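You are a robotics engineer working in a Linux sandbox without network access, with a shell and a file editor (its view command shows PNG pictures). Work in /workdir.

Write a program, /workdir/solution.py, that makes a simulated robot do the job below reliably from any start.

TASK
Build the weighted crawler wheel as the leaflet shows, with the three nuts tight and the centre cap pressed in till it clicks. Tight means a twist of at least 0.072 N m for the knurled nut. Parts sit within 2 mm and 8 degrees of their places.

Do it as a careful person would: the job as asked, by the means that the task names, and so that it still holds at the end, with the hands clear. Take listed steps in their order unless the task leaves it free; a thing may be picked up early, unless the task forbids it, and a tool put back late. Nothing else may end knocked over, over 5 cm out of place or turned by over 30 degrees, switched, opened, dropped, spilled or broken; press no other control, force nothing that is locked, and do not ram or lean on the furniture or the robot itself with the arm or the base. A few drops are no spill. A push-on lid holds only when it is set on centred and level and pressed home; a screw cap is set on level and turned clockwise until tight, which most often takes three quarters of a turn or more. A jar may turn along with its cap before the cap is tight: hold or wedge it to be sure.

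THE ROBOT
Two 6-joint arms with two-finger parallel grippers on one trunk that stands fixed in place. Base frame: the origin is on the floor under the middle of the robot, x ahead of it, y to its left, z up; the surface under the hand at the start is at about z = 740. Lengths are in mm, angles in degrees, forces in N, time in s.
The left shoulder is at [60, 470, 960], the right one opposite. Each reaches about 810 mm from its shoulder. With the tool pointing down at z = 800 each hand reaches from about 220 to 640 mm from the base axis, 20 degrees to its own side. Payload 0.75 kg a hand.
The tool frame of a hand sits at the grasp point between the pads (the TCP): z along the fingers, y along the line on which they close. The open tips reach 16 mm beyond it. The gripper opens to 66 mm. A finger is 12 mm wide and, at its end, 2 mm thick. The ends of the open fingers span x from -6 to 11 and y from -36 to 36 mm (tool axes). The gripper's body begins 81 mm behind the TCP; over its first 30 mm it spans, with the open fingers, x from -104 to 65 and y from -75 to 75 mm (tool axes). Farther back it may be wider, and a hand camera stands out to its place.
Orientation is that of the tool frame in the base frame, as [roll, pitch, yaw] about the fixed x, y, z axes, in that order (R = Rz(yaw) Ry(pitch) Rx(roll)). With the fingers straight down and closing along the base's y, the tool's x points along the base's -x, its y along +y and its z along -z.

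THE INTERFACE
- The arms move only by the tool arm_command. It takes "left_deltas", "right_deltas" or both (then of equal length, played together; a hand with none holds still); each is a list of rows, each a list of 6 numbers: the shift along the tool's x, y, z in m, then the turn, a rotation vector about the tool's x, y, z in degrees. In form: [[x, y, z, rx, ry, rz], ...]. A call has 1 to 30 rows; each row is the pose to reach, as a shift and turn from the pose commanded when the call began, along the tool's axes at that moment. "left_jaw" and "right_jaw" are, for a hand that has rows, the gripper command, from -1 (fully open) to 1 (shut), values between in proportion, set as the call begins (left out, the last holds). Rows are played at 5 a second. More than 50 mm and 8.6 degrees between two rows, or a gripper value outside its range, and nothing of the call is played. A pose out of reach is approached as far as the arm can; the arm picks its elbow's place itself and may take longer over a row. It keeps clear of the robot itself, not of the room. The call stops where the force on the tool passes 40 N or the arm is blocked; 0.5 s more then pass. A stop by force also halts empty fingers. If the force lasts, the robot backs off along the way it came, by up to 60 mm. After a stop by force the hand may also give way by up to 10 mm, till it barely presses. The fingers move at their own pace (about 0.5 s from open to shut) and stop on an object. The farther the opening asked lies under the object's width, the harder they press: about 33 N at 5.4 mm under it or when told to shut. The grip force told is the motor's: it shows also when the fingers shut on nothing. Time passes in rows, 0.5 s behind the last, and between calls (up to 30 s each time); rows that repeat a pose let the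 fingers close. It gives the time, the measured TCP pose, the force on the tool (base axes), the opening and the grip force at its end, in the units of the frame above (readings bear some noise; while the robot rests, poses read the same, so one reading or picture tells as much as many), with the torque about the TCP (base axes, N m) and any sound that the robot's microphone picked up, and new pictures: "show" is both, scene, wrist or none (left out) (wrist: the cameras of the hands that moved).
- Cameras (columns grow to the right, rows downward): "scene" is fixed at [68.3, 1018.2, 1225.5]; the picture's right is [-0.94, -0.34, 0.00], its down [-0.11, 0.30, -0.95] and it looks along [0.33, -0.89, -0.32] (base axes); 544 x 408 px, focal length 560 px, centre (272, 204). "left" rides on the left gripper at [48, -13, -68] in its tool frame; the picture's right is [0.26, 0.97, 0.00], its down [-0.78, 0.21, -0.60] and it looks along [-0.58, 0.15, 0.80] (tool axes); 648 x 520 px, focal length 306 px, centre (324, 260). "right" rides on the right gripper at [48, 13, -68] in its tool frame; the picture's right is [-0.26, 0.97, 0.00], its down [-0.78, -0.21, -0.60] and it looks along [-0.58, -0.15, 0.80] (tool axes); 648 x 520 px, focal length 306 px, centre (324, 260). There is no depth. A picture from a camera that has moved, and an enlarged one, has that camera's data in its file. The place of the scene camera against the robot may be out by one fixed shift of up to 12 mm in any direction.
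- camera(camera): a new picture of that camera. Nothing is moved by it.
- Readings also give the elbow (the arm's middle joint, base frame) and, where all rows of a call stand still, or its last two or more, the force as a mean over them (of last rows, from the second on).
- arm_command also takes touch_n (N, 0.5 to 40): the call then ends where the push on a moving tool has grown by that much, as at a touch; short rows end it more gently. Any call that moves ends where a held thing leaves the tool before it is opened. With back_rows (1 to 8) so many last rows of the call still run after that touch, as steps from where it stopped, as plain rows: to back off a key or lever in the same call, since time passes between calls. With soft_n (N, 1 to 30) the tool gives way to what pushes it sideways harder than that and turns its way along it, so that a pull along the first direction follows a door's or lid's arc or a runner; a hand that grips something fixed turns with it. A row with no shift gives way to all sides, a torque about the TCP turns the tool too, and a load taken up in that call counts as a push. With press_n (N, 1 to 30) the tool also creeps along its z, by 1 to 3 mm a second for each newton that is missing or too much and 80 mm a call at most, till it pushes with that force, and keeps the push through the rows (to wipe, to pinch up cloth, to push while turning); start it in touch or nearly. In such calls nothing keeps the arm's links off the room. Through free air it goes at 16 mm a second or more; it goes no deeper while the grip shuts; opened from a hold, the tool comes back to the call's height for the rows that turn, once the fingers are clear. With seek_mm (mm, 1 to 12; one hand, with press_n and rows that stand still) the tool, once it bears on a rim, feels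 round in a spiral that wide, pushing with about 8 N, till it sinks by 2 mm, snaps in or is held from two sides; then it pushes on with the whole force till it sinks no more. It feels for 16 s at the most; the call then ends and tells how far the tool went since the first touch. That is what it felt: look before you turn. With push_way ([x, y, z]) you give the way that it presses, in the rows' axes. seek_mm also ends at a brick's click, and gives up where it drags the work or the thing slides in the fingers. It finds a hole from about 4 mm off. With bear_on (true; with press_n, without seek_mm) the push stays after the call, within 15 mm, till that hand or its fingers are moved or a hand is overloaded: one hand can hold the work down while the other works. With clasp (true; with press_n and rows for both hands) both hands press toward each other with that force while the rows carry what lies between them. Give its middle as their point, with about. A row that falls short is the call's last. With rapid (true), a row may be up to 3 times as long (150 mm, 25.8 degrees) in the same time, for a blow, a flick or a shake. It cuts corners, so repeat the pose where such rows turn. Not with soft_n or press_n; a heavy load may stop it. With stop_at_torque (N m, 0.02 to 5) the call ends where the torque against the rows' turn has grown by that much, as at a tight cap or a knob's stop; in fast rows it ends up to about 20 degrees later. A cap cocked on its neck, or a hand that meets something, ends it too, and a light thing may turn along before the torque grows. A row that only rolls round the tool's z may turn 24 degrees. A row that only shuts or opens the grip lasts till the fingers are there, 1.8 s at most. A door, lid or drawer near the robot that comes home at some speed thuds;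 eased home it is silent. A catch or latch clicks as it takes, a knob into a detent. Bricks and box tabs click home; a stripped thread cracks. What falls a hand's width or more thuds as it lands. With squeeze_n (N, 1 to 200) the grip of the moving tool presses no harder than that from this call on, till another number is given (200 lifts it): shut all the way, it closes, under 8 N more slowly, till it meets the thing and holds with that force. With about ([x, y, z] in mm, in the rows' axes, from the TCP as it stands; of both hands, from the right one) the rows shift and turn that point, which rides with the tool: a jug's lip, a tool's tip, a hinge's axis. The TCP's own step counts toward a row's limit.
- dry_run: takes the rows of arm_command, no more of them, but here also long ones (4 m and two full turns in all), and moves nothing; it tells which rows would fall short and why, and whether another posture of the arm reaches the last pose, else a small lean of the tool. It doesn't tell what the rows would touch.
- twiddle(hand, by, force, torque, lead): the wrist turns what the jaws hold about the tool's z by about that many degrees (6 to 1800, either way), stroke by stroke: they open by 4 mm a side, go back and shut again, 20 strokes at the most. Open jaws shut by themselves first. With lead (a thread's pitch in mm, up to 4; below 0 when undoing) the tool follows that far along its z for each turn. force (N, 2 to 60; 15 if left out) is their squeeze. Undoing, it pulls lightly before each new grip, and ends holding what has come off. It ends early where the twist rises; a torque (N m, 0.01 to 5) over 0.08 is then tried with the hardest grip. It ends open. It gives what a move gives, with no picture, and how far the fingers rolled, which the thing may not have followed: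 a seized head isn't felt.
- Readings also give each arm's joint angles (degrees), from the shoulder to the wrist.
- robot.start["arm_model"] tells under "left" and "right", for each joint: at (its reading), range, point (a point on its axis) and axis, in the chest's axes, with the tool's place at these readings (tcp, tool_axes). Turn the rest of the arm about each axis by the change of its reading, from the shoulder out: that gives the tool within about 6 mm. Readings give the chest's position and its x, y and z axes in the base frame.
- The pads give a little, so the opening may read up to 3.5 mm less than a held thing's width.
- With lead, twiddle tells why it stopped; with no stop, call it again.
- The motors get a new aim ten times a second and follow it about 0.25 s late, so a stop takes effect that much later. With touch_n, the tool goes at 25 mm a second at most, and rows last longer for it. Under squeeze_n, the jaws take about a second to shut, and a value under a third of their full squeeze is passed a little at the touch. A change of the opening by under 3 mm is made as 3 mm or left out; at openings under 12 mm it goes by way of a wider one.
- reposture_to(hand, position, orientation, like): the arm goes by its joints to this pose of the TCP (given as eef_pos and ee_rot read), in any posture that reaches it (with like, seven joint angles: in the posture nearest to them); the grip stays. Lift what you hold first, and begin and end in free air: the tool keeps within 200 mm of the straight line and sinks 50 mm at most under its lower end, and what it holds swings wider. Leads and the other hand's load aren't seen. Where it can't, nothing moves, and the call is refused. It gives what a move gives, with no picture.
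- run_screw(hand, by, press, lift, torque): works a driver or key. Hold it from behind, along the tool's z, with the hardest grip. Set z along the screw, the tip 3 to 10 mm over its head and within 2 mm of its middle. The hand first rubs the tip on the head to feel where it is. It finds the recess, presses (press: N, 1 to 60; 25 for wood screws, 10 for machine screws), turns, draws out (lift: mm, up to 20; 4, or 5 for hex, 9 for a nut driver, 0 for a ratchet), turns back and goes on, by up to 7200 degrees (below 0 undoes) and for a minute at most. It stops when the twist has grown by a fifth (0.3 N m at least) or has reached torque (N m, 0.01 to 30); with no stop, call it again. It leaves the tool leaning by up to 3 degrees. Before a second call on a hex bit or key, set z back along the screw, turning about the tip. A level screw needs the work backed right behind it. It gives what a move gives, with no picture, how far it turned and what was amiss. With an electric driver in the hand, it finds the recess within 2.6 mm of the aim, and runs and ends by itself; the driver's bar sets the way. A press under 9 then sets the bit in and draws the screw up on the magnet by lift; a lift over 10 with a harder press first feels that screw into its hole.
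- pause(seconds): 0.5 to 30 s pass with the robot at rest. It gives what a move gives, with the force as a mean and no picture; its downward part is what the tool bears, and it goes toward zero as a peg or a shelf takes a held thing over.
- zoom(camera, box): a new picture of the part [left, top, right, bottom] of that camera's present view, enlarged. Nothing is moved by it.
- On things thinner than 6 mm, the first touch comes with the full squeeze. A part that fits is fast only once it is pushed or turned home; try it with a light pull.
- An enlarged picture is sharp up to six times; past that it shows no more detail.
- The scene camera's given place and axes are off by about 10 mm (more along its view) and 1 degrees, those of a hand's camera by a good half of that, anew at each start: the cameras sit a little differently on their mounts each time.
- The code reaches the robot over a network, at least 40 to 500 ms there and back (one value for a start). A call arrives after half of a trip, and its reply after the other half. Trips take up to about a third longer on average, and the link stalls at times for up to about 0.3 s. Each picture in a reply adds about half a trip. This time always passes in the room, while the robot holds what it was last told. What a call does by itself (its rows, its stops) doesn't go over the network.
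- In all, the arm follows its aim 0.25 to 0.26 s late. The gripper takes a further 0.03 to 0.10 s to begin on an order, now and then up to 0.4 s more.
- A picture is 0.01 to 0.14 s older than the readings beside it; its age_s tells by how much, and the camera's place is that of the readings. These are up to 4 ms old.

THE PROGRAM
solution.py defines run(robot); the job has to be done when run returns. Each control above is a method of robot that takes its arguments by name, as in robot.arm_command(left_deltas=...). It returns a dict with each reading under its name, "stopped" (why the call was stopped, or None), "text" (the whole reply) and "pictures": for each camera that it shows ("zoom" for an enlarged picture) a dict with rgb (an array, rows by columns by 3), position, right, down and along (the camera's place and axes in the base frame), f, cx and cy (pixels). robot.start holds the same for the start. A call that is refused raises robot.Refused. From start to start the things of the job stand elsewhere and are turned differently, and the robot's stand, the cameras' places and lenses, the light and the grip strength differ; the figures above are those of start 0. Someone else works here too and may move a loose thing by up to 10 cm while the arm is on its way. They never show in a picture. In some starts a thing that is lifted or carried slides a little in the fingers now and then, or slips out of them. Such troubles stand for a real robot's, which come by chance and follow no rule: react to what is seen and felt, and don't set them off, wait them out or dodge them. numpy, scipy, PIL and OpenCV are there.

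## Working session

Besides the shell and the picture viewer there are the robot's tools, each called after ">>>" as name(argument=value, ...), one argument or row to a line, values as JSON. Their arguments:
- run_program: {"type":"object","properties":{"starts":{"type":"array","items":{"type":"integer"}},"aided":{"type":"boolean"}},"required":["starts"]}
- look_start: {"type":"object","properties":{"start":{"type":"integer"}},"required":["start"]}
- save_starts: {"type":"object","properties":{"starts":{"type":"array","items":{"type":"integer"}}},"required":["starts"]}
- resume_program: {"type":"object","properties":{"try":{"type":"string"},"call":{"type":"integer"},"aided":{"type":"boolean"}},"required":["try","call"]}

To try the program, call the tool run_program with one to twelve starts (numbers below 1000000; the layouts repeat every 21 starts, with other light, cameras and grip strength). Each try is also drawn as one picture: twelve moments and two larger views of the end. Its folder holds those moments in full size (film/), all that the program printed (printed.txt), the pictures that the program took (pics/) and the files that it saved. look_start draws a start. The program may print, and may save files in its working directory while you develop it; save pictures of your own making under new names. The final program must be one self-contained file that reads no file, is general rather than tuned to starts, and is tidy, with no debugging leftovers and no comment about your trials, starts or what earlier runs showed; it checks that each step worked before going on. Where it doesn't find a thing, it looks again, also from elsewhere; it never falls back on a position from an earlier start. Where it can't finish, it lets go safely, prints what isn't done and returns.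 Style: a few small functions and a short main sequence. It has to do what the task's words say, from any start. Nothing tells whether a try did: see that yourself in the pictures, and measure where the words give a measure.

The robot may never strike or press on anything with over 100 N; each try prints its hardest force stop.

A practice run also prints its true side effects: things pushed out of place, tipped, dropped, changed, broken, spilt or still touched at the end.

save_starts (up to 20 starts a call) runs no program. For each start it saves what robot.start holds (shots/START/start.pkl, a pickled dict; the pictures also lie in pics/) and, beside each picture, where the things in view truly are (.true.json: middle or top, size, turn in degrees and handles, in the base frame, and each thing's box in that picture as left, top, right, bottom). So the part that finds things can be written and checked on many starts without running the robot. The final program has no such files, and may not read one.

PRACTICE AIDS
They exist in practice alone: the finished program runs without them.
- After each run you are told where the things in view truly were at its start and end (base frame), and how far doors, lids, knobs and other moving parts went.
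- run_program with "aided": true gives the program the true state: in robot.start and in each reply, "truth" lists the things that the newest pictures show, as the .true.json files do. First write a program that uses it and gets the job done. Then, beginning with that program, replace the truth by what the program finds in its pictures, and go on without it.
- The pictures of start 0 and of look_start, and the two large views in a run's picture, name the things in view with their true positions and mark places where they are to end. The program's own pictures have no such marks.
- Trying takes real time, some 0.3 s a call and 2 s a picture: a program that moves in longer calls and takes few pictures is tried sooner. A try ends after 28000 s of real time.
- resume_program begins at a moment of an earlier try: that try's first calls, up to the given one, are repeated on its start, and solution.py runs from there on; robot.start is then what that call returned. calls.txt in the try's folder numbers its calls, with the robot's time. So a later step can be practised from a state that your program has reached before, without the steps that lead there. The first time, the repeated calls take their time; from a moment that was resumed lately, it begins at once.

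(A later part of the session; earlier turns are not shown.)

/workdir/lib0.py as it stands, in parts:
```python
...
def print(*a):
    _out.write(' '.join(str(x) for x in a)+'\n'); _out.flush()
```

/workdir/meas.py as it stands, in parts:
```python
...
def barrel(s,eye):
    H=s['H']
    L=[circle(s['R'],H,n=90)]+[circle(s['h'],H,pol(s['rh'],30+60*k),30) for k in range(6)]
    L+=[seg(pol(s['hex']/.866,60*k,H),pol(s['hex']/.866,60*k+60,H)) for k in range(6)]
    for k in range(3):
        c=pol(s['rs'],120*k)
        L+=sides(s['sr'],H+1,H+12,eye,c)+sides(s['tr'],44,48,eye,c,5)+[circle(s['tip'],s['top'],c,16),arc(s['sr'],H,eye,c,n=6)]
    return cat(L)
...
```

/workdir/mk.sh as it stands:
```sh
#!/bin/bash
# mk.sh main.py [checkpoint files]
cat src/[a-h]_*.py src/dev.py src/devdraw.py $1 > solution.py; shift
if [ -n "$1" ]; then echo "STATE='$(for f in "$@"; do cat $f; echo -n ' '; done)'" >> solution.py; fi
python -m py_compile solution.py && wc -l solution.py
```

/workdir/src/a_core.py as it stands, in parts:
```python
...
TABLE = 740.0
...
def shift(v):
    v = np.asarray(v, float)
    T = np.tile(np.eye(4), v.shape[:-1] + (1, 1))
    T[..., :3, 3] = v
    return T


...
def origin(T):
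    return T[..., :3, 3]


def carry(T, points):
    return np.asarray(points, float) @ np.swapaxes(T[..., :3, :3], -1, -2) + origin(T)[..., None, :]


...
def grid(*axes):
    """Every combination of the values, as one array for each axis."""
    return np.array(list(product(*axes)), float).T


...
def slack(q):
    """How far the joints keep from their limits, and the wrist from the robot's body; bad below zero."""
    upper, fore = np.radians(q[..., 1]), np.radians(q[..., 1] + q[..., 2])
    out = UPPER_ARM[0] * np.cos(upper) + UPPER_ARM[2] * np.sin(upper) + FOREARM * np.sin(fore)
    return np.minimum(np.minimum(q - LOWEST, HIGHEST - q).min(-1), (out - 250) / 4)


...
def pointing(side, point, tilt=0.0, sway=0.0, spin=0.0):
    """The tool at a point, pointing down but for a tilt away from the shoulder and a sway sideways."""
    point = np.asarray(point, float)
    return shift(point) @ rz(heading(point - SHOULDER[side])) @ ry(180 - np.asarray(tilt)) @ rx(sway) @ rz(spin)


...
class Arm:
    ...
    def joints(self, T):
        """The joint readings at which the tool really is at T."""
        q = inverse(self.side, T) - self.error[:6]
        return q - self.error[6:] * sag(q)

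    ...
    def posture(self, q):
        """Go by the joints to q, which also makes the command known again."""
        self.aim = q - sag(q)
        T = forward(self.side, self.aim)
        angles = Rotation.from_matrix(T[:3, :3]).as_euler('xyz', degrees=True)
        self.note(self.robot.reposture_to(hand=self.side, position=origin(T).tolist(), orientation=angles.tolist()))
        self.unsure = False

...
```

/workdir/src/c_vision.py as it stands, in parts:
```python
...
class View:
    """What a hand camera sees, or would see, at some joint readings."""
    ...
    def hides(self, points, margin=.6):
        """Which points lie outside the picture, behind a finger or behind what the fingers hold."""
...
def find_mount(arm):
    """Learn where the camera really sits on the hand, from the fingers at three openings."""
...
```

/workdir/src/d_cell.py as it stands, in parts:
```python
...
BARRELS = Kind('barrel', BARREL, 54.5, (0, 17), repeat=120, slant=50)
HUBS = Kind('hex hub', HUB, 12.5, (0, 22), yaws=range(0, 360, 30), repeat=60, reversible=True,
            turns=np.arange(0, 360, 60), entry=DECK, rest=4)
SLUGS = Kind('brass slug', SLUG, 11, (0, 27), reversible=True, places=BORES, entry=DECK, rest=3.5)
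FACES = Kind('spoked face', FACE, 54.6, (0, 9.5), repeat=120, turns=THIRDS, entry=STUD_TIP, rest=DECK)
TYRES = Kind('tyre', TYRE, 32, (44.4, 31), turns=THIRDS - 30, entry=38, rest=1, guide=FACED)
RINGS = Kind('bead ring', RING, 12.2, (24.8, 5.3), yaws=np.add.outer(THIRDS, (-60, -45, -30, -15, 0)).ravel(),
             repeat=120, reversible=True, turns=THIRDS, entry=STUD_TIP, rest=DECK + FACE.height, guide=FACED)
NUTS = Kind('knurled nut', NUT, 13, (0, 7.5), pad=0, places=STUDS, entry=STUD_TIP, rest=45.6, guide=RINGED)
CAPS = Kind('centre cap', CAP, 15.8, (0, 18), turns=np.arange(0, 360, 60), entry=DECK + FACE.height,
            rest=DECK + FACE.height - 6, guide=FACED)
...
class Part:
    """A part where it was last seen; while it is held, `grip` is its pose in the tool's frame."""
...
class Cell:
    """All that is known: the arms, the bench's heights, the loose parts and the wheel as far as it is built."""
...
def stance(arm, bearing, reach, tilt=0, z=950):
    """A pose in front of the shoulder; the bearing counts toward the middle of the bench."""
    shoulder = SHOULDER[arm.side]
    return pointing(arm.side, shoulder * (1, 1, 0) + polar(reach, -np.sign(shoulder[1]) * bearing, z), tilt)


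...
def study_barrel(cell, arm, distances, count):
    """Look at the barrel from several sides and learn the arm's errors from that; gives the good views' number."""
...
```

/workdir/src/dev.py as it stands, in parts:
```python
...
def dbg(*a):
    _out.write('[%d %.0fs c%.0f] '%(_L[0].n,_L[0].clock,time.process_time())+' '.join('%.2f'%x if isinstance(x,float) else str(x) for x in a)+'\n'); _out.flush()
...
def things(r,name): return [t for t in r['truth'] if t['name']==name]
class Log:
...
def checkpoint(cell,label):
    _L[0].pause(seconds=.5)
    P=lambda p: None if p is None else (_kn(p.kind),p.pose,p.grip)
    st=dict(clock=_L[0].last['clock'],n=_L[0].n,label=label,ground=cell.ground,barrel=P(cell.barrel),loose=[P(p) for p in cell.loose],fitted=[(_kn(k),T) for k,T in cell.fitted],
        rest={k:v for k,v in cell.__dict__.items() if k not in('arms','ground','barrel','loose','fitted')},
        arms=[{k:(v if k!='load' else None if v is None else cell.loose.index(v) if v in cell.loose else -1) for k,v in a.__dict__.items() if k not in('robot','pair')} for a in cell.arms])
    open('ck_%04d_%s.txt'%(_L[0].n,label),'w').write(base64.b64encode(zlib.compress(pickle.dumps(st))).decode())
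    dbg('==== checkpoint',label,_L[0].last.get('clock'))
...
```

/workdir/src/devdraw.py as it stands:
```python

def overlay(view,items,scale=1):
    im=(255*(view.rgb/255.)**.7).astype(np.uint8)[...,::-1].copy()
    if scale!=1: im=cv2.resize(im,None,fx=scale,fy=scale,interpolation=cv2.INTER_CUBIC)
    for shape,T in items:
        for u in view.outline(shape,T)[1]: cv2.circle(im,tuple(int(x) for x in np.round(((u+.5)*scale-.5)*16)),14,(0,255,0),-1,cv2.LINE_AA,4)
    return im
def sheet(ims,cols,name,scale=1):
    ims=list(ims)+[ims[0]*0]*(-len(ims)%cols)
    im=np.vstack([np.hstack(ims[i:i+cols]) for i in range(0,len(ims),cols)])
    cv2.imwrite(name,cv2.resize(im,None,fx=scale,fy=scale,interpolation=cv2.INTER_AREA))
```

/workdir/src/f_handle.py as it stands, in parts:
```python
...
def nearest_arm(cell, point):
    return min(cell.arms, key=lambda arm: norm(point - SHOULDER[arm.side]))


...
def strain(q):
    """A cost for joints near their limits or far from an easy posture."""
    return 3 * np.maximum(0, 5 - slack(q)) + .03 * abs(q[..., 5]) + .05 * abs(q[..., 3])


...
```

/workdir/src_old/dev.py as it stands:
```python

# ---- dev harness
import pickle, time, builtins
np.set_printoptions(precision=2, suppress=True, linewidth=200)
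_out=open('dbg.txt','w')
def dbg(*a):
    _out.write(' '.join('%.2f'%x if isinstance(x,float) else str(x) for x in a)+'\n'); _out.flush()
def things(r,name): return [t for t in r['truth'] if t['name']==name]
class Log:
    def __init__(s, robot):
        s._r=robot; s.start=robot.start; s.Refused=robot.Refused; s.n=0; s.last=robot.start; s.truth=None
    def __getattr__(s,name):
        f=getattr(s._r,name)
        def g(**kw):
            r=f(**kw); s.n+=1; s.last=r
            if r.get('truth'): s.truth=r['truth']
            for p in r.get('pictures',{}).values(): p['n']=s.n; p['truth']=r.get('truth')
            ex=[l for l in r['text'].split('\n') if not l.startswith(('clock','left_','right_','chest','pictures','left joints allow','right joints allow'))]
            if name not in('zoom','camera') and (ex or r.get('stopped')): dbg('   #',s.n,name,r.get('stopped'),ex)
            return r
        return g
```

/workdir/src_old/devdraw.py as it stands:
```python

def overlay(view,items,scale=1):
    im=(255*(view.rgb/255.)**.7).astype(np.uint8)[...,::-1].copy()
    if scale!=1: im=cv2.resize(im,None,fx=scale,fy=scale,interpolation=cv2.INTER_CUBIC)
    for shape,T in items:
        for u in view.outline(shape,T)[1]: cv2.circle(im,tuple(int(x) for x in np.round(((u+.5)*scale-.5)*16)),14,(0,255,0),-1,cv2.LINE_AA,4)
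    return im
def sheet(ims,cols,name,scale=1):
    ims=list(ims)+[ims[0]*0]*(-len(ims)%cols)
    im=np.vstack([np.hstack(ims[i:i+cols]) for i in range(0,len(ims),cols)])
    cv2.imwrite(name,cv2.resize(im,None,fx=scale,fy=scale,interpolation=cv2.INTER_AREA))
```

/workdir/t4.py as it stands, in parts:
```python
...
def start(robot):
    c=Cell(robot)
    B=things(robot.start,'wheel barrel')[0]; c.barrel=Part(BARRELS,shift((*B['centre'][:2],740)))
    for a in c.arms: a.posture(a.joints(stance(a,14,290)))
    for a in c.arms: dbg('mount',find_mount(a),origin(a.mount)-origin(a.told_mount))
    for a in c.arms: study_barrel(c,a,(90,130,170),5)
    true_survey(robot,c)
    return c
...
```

View /workdir/v/a.png

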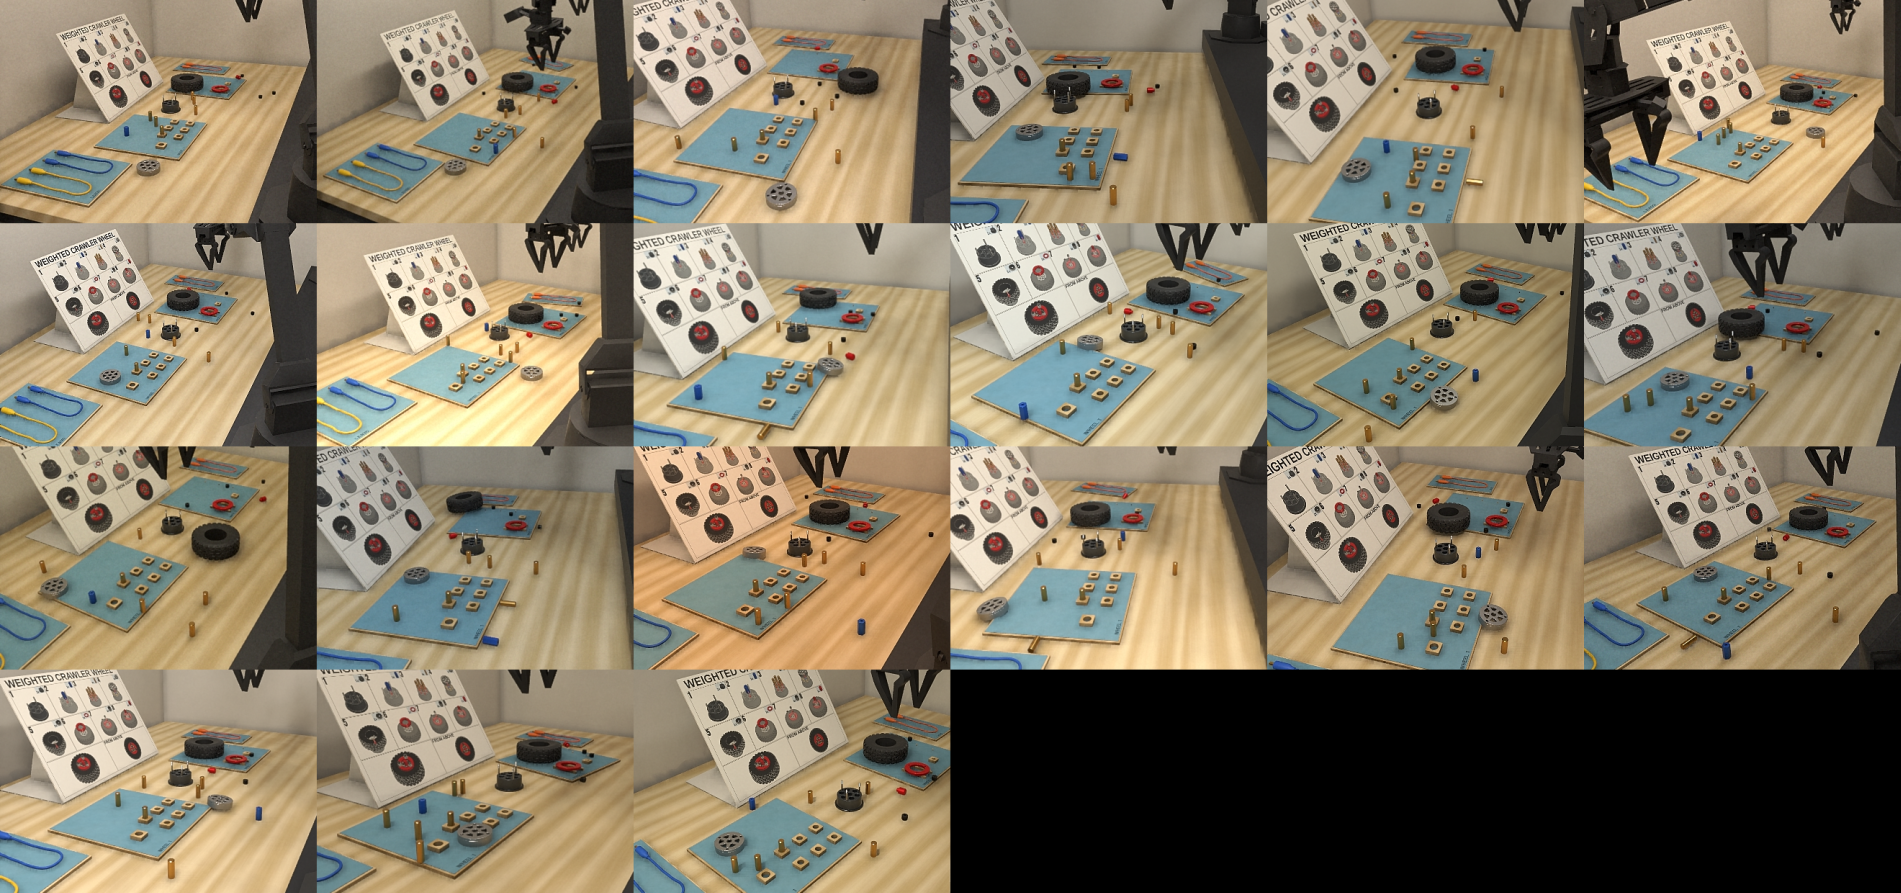

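```bash
cd /workdir; df -h . | tail -1; du -sh runs; cat > src/e_survey.py <<'E'


# ---------------------------------------------------------------- finding the parts

LOOKOUTS = [(x, y, TABLE) for y, xs in ((-130, (580, 700, 450, 310)), (-410, (310, 450, 580, 700)),
                                        (410, (310, 450, 580, 700)), (130, (700, 580, 450, 310))) for x in xs]


def look_at(cell, arm, point, whim=0):
    """A picture that shows a point of the bench above the fingers, from as steeply as the arm can manage."""
    tilt, spin, distance = grid(range(-10, 50, 5), range(-60, 61, 15), (300, 340, 380))
    aims = shift(carry(arm.mount, np.outer(distance, (0, -.37, .93))))
    poses = pointing(arm.side, point, tilt, 0, spin) @ inv(aims)
    cost = tilt + distance / 10 + abs(spin - 50 * np.sin(2 * whim)) / 3 + 30 * strain(arm.joints(poses))
    travel(cell, arm, poses[np.argmin(cost)], opening=66)
    return snap(arm)
E
cat > q3.py <<'E'
for f in('a_core','b_shapes','c_vision','d_cell','e_survey','f_handle','devdraw'): exec(open(f'src/{f}.py').read())
import pickle
np.set_printoptions(precision=1,suppress=True,linewidth=200)
class R: start=pickle.load(open('shots/0/start.pkl','rb'))
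c=Cell(R)
def travel(cell,arm,T,**k): arm.q=arm.joints(T); arm.opening=66
def snap(arm): return View(arm,arm.q)
x,y=grid(range(200,800,10),range(-600,600,10)); P=np.c_[x,y,0*x+745]
for whim in(0,1):
  n=np.zeros(len(P)); 
  for p in LOOKOUTS:
    a=nearest_arm(c,p); v=look_at(c,a,np.array(p),whim)
    ray=origin(v.camera)-P; sl=np.degrees(np.arccos(ray[:,2]/norm(ray,axis=1)))
    n+=~v.hides(P,5)&(sl<50)&(norm(ray,axis=1)<480)
    r=origin(v.camera)-p
    print(p,a.side,a.q,origin(a.pose),'slant %.0f'%np.degrees(np.arccos(r[2]/norm(r))),'d %.0f'%norm(r),'slack %.1f'%slack(a.q))
  for row in n.reshape(60,120)[::3,::2]: print(''.join('%x'%min(15,int(k)) for k in row))
E
python q3.py
```

```text
/dev/vda        252G  2.9G   79G   4% /
1.3G	runs
(580, -130, 740.0) right [33.9 35.3 58.3 -0.1 76.3  0.8] [ 521.6 -159.8  954.5] slant 25 d 300 slack 21.3
(700, -130, 740.0) right [28.7 45.3 45.  -0.3 69.8  0.8] [ 607.1 -171.4  939.9] slant 35 d 300 slack 8.0
(450, -130, 740.0) right [41.8 36.8 53.5  0.1 94.7  0.8] [ 439.8 -129.6  964.1] slant 10 d 300 slack 16.5
(310, -130, 740.0) right [54.5 23.3 76.6  0.1 90.1  0.8] [ 311.5 -116.1  963.9] slant 6 d 300 slack 29.9
(310, -410, 740.0) right [ 14.8  -7.  117.3   0.2  79.6   1.3] [ 320.1 -400.4  963.9] slant 6 d 300 slack 13.5
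(450, -410, 740.0) right [ 9.7 17.9 84.9  0.2 87.2  0.9] [ 460.9 -401.3  963.9] slant 6 d 300 slack 32.8
(580, -410, 740.0) right [ 7.3 38.5 50.4  0.1 96.   0.8] [ 571.8 -403.9  964.1] slant 10 d 300 slack 13.4
(700, -410, 740.0) right [ 6.1 41.4 47.6 -0.1 81.   0.7] [ 634.4 -409.1  954.5] slant 25 d 300 slack 10.6
(310, 410, 740.0) left [-14.8  -7.1 117.4  -0.2  79.6  -1.3] [319.6 400.5 963.9] slant 6 d 300 slack 13.4
(450, 410, 740.0) left [-9.7 17.8 85.1 -0.2 87.1 -0.9] [460.4 401.3 963.9] slant 6 d 300 slack 32.9
(580, 410, 740.0) left [-7.3 38.4 50.7 -0.1 95.9 -0.8] [571.3 403.9 964.1] slant 10 d 300 slack 13.7
(700, 410, 740.0) left [-6.1 41.2 47.9  0.1 80.9 -0.8] [633.9 409.1 954.4] slant 25 d 300 slack 10.9
(700, 130, 740.0) left [-28.7  45.1  45.3   0.3  69.6  -0.8] [606.7 171.6 939.7] slant 35 d 300 slack 8.3
(580, 130, 740.0) left [-34.   35.2  58.6   0.1  76.2  -0.8] [521.2 160.1 954.4] slant 25 d 300 slack 21.6
(450, 130, 740.0) left [-41.8  36.7  53.7  -0.1  94.6  -0.8] [439.4 129.9 964.1] slant 10 d 300 slack 16.7
(310, 130, 740.0) left [-54.5  23.2  76.8  -0.1  90.1  -0.8] [311.2 116.5 963.9] slant 6 d 300 slack 29.9
000000000000000000000001111112221111110000000000000000000000
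111111111111111111111211111111011111111211111111111111111111
111111111111111111122221111100000111112222111111111111111111
111111111111111111222221111211211211112222211111111111111111
111111111111111122222222122333433322122222222111111111111111
222222221111111111111111224444444442211111111111111112222222
222212222222332222223233333334443333333232222223322222221122
111111222223333223333443333332223333334433332233332222211111
111111222222334433333332334433433443323233333443322222211111
222222222223444443333223355554445554332233334444432222222222
222223333334554332221222445555655554422212223345543333332222
111113333334454455433322234666666643222333455445443333332111
111123333334566555533232233654445633223223555566543333332111
222234333334555555422223335556665553332222455455543333343222
222233444445665322123334345554445554343332122356654444433222
211123333335565553333322334555655543322333335556553333332111
111223333334465543332332333356666333323323334556443333332211
111223333334555444222333333323432333333322244455543333332211
111233333334454332222233232221002223333222223345443333333211
000112223333432211111122221111011112222111111223433332221100
(580, -130, 740.0) right [33.9 35.3 58.3 -0.1 76.3  0.8] [ 521.6 -159.8  954.5] slant 25 d 300 slack 21.3
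(700, -130, 740.0) right [28.7 45.3 45.  -0.3 69.8  0.8] [ 607.1 -171.4  939.9] slant 35 d 300 slack 8.0
(450, -130, 740.0) right [41.8 36.8 53.5  0.1 94.7  0.8] [ 439.8 -129.6  964.1] slant 10 d 300 slack 16.5
(310, -130, 740.0) right [54.5 23.3 76.6  0.1 90.1  0.8] [ 311.5 -116.1  963.9] slant 6 d 300 slack 29.9
(310, -410, 740.0) right [ 14.8  -7.  117.3   0.2  79.6   1.3] [ 320.1 -400.4  963.9] slant 6 d 300 slack 13.5
(450, -410, 740.0) right [ 9.7 17.9 84.9  0.2 87.2  0.9] [ 460.9 -401.3  963.9] slant 6 d 300 slack 32.8
(580, -410, 740.0) right [ 7.3 38.5 50.4  0.1 96.   0.8] [ 571.8 -403.9  964.1] slant 10 d 300 slack 13.4
(700, -410, 740.0) right [ 6.1 41.4 47.6 -0.1 81.   0.7] [ 634.4 -409.1  954.5] slant 25 d 300 slack 10.6
(310, 410, 740.0) left [-14.8  -7.1 117.4  -0.2  79.6  -1.3] [319.6 400.5 963.9] slant 6 d 300 slack 13.4
(450, 410, 740.0) left [-9.7 17.8 85.1 -0.2 87.1 -0.9] [460.4 401.3 963.9] slant 6 d 300 slack 32.9
(580, 410, 740.0) left [-7.3 38.4 50.7 -0.1 95.9 -0.8] [571.3 403.9 964.1] slant 10 d 300 slack 13.7
(700, 410, 740.0) left [-6.1 41.2 47.9  0.1 80.9 -0.8] [633.9 409.1 954.4] slant 25 d 300 slack 10.9
(700, 130, 740.0) left [-28.7  45.1  45.3   0.3  69.6  -0.8] [606.7 171.6 939.7] slant 35 d 300 slack 8.3
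(580, 130, 740.0) left [-34.   35.2  58.6   0.1  76.2  -0.8] [521.2 160.1 954.4] slant 25 d 300 slack 21.6
(450, 130, 740.0) left [-41.8  36.7  53.7  -0.1  94.6  -0.8] [439.4 129.9 964.1] slant 10 d 300 slack 16.7
(310, 130, 740.0) left [-54.5  23.2  76.8  -0.1  90.1  -0.8] [311.2 116.5 963.9] slant 6 d 300 slack 29.9
000000000000000000000001111112221111110000000000000000000000
111111111111111111111211111111011111111211111111111111111111
111111111111111111122221111100000111112222111111111111111111
111111111111111111222221111211211211112222211111111111111111
111111111111111122222222122333433322122222222111111111111111
222222221111111111111111224444444442211111111111111112222222
222212222222332222223233333334443333333232222223322222221122
111111222223333223333443333332223333334433332233332222211111
111111222222334433333332334433433443323233333443322222211111
222222222223444443333223355554445554332233334444432222222222
222223333334554332221222445555655554422212223345543333332222
111113333334454455433322234666666643222333455445443333332111
111123333334566555533232233654445633223223555566543333332111
222234333334555555422223335556665553332222455455543333343222
222233444445665322123334345554445554343332122356654444433222
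211123333335565553333322334555655543322333335556553333332111
111223333334465543332332333356666333323323334556443333332211
111223333334555444222333333323432333333322244455543333332211
111233333334454332222233232221002223333222223345443333333211
000112223333432211111122221111011112222111111223433332221100
```

```bash
cd /workdir; cat > src/e_survey.py <<'E'


# ---------------------------------------------------------------- finding the parts

LOOKOUTS = np.array([(x, y, TABLE) for y, way in ((-130, -1), (-410, 1), (410, -1), (130, 1))
                     for x in (270, 400, 530, 670)[::way]])


def look_at(cell, arm, point, whim=0):
    """A picture that shows a point of the bench above the fingers, from as steeply as the arm can manage."""
    tilt, spin, distance = grid(range(-10, 50, 5), range(-60, 61, 15), (300, 340, 380))
    aims = shift(carry(arm.mount, np.outer(distance, (0, -.37, .93))))
    poses = pointing(arm.side, point, tilt, 0, spin) @ inv(aims)
    cost = abs(tilt) + abs(distance - 340) / 6 + abs(spin - 50 * np.sin(2 * whim)) / 3
    travel(cell, arm, poses[np.argmin(cost + 100 * np.maximum(0, 5 - slack(arm.joints(poses))))], opening=66)
    return snap(arm)
E
python q3.py | head -36; python q3.py | sed -n 37,40p
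cat > t6.py <<'E'
NAMES={'brass slug':SLUGS,'hex hub':HUBS,'knurled nut':NUTS,'centre cap':CAPS,'spoked face':FACES,'bead ring':RINGS,'crawler tyre':TYRES,'wheel barrel':BARRELS}
def pack(v,kind,truth):
    d={k:x for k,x in v.__dict__.items() if k not in('arm','load')}; d.update(mount=v.arm.mount,side=v.arm.side,kind=kind,truth=truth); return d
def run(robot):
    robot=Log(robot); c=Cell(robot); V=[]
    B=things(robot.start,'wheel barrel')[0]; c.barrel=Part(BARRELS,shift((*B['centre'][:2],740)))
    for a in c.arms: a.posture(a.joints(stance(a,14,290)))
    for a in c.arms: dbg('mount',find_mount(a),origin(a.mount)-origin(a.told_mount))
    for a in c.arms[::-1]:
        V.append(pack(look_at(c,a,np.array([550,-50 if a.side=='right' else 50,740.])),'first',robot.truth))
    for a in c.arms: study_barrel(c,a,(90,130,170),5)
    B=[t for t in robot.seen.values() if t['name']=='wheel barrel'][-1]; d=np.r_[origin(c.barrel.pose)[:2]-B['centre'][:2],0]; dbg('offset',d)
    for p in LOOKOUTS:
        a=nearest_arm(c,p); v=look_at(c,a,p); T=robot.truth; V.append(pack(v,'survey',T))
    checkpoint(c,'seen')
    pickle.dump(dict(views=V,offset=d,barrel=c.barrel.pose,truth=list(robot.seen.values())),open('data.pkl','wb'))
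E
./mk.sh t6.py
```

```text
[ 670. -130.  740.] right [ 29.1  41.6  42.5   0.   80.8 -15. ] [ 578.9 -181.2  982.5] slant 30 d 340 slack 5.5
[ 530. -130.  740.] right [37.  30.4 58.2 -0.1 86.4  1.1] [ 476.1 -157.2  997. ] slant 20 d 340 slack 21.2
[ 400. -130.  740.] right [46.2 17.1 78.3 -0.  84.6  1.2] [ 367.1 -149.4 1001.3] slant 15 d 340 slack 35.4
[ 270. -130.  740.] right [59.8  1.7 99.3 -0.  79.   1.5] [ 242.4 -156.4 1001.3] slant 15 d 340 slack 28.2
[ 270. -410.  740.] right [ 21.6 -14.9 117.7   1.   87.1  35.5] [ 280.5 -379.1 1002. ] slant 10 d 340 slack 5.7
[ 400. -410.  740.] right [ 11.8  -8.3 110.7  -0.   77.6   1.8] [ 361.9 -407.  1001.3] slant 15 d 340 slack 14.6
[ 530. -410.  740.] right [ 8.5 15.7 80.3 -0.  83.9  1.3] [ 492.1 -405.2 1001.3] slant 15 d 340 slack 36.1
[ 670. -410.  740.] right [ 6.7 28.8 62.5 -0.2 78.7  1.1] [ 587.7 -408.5  990.9] slant 25 d 340 slack 25.5
[670. 410. 740.] left [-5.6 39.6 42.2 -0.  93.2 15. ] [609.  416.4 996.8] slant 20 d 340 slack 5.2
[530. 410. 740.] left [-8.5 15.6 80.5  0.  83.9 -1.3] [ 491.6  405.1 1001.2] slant 15 d 340 slack 36.1
[400. 410. 740.] left [-11.8  -8.4 110.9   0.   77.6  -1.8] [ 361.4  407.  1001.2] slant 15 d 340 slack 14.5
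[270. 410. 740.] left [-21.7 -15.  117.8  -1.   87.1 -35.6] [ 280.   378.9 1002. ] slant 11 d 340 slack 5.6
[270. 130. 740.] left [-59.8   1.6  99.4   0.   79.   -1.5] [ 242.1  156.8 1001.2] slant 15 d 340 slack 28.1
[400. 130. 740.] left [-46.3  17.   78.4   0.   84.5  -1.3] [ 366.6  149.7 1001.2] slant 15 d 340 slack 35.5
[530. 130. 740.] left [-37.   30.3  58.4   0.1  86.3  -1.1] [475.6 157.4 996.9] slant 20 d 340 slack 21.4
[670. 130. 740.] left [-30.2  41.9  42.    0.3  81.1  -1. ] [574.6 172.1 982.6] slant 30 d 340 slack 5.0
111111111111111000001111112221012221111110000011111111111111
111111111111111110111112222222222222221111101111111111111111
111111111111111112221111233333233333221112221111111111111111
111222221111111222222222224444444442222222222211111112222211
111222222222223333334444333334443333344443333332222222222211
111222222222322233444443334433223443334444433222322222222221
122222222223222333344443444434443444434444333322232222222222
333332222223233333333343455555455555444433333333232222223333
333333333344543332222223345556665544332222222334544333333333
333233333344543334444333224566677542233344443334544333333223
122223333344555444443333433455555544533334444455544333332222
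111223333355545544443233455554444444433224444554555333332211
222234444455544433322225555555455554443333443455665333332111
222233333466654443212223444455655333333333344445666433333122
111233333444554444333333444456554334433333345556644433333211
111113333444444533332333334432334444433322333555554433332111
111122222333444433222233332333223322222111122344444322222111
111222222234443312222233332233343222222111111344444222222211
100122222223343221111122222222433222222111112244333322222211
000022222233332221111122222112221122222111112333333322221011
[ 670. -130.  740.] right [32.7 35.7 54.7 -1.3 69.6 48.8] [ 560.  -153.6  978.9] slant 30 d 340 slack 17.7
[ 530. -130.  740.] right [39.5 35.6 49.  -0.3 90.4 48.6] [ 476.6 -128.   998.6] slant 18 d 340 slack 12.0
[ 400. -130.  740.] right [49.1 21.  72.4 -0.  86.6 49.1] [ 363.  -120.4 1001.3] slant 15 d 340 slack 33.4
[ 270. -130.  740.] right [63.2  5.2 94.9 -0.  79.9 49.9] [ 231.8 -129.2 1001.3] slant 15 d 340 slack 32.9
1321 solution.py
```

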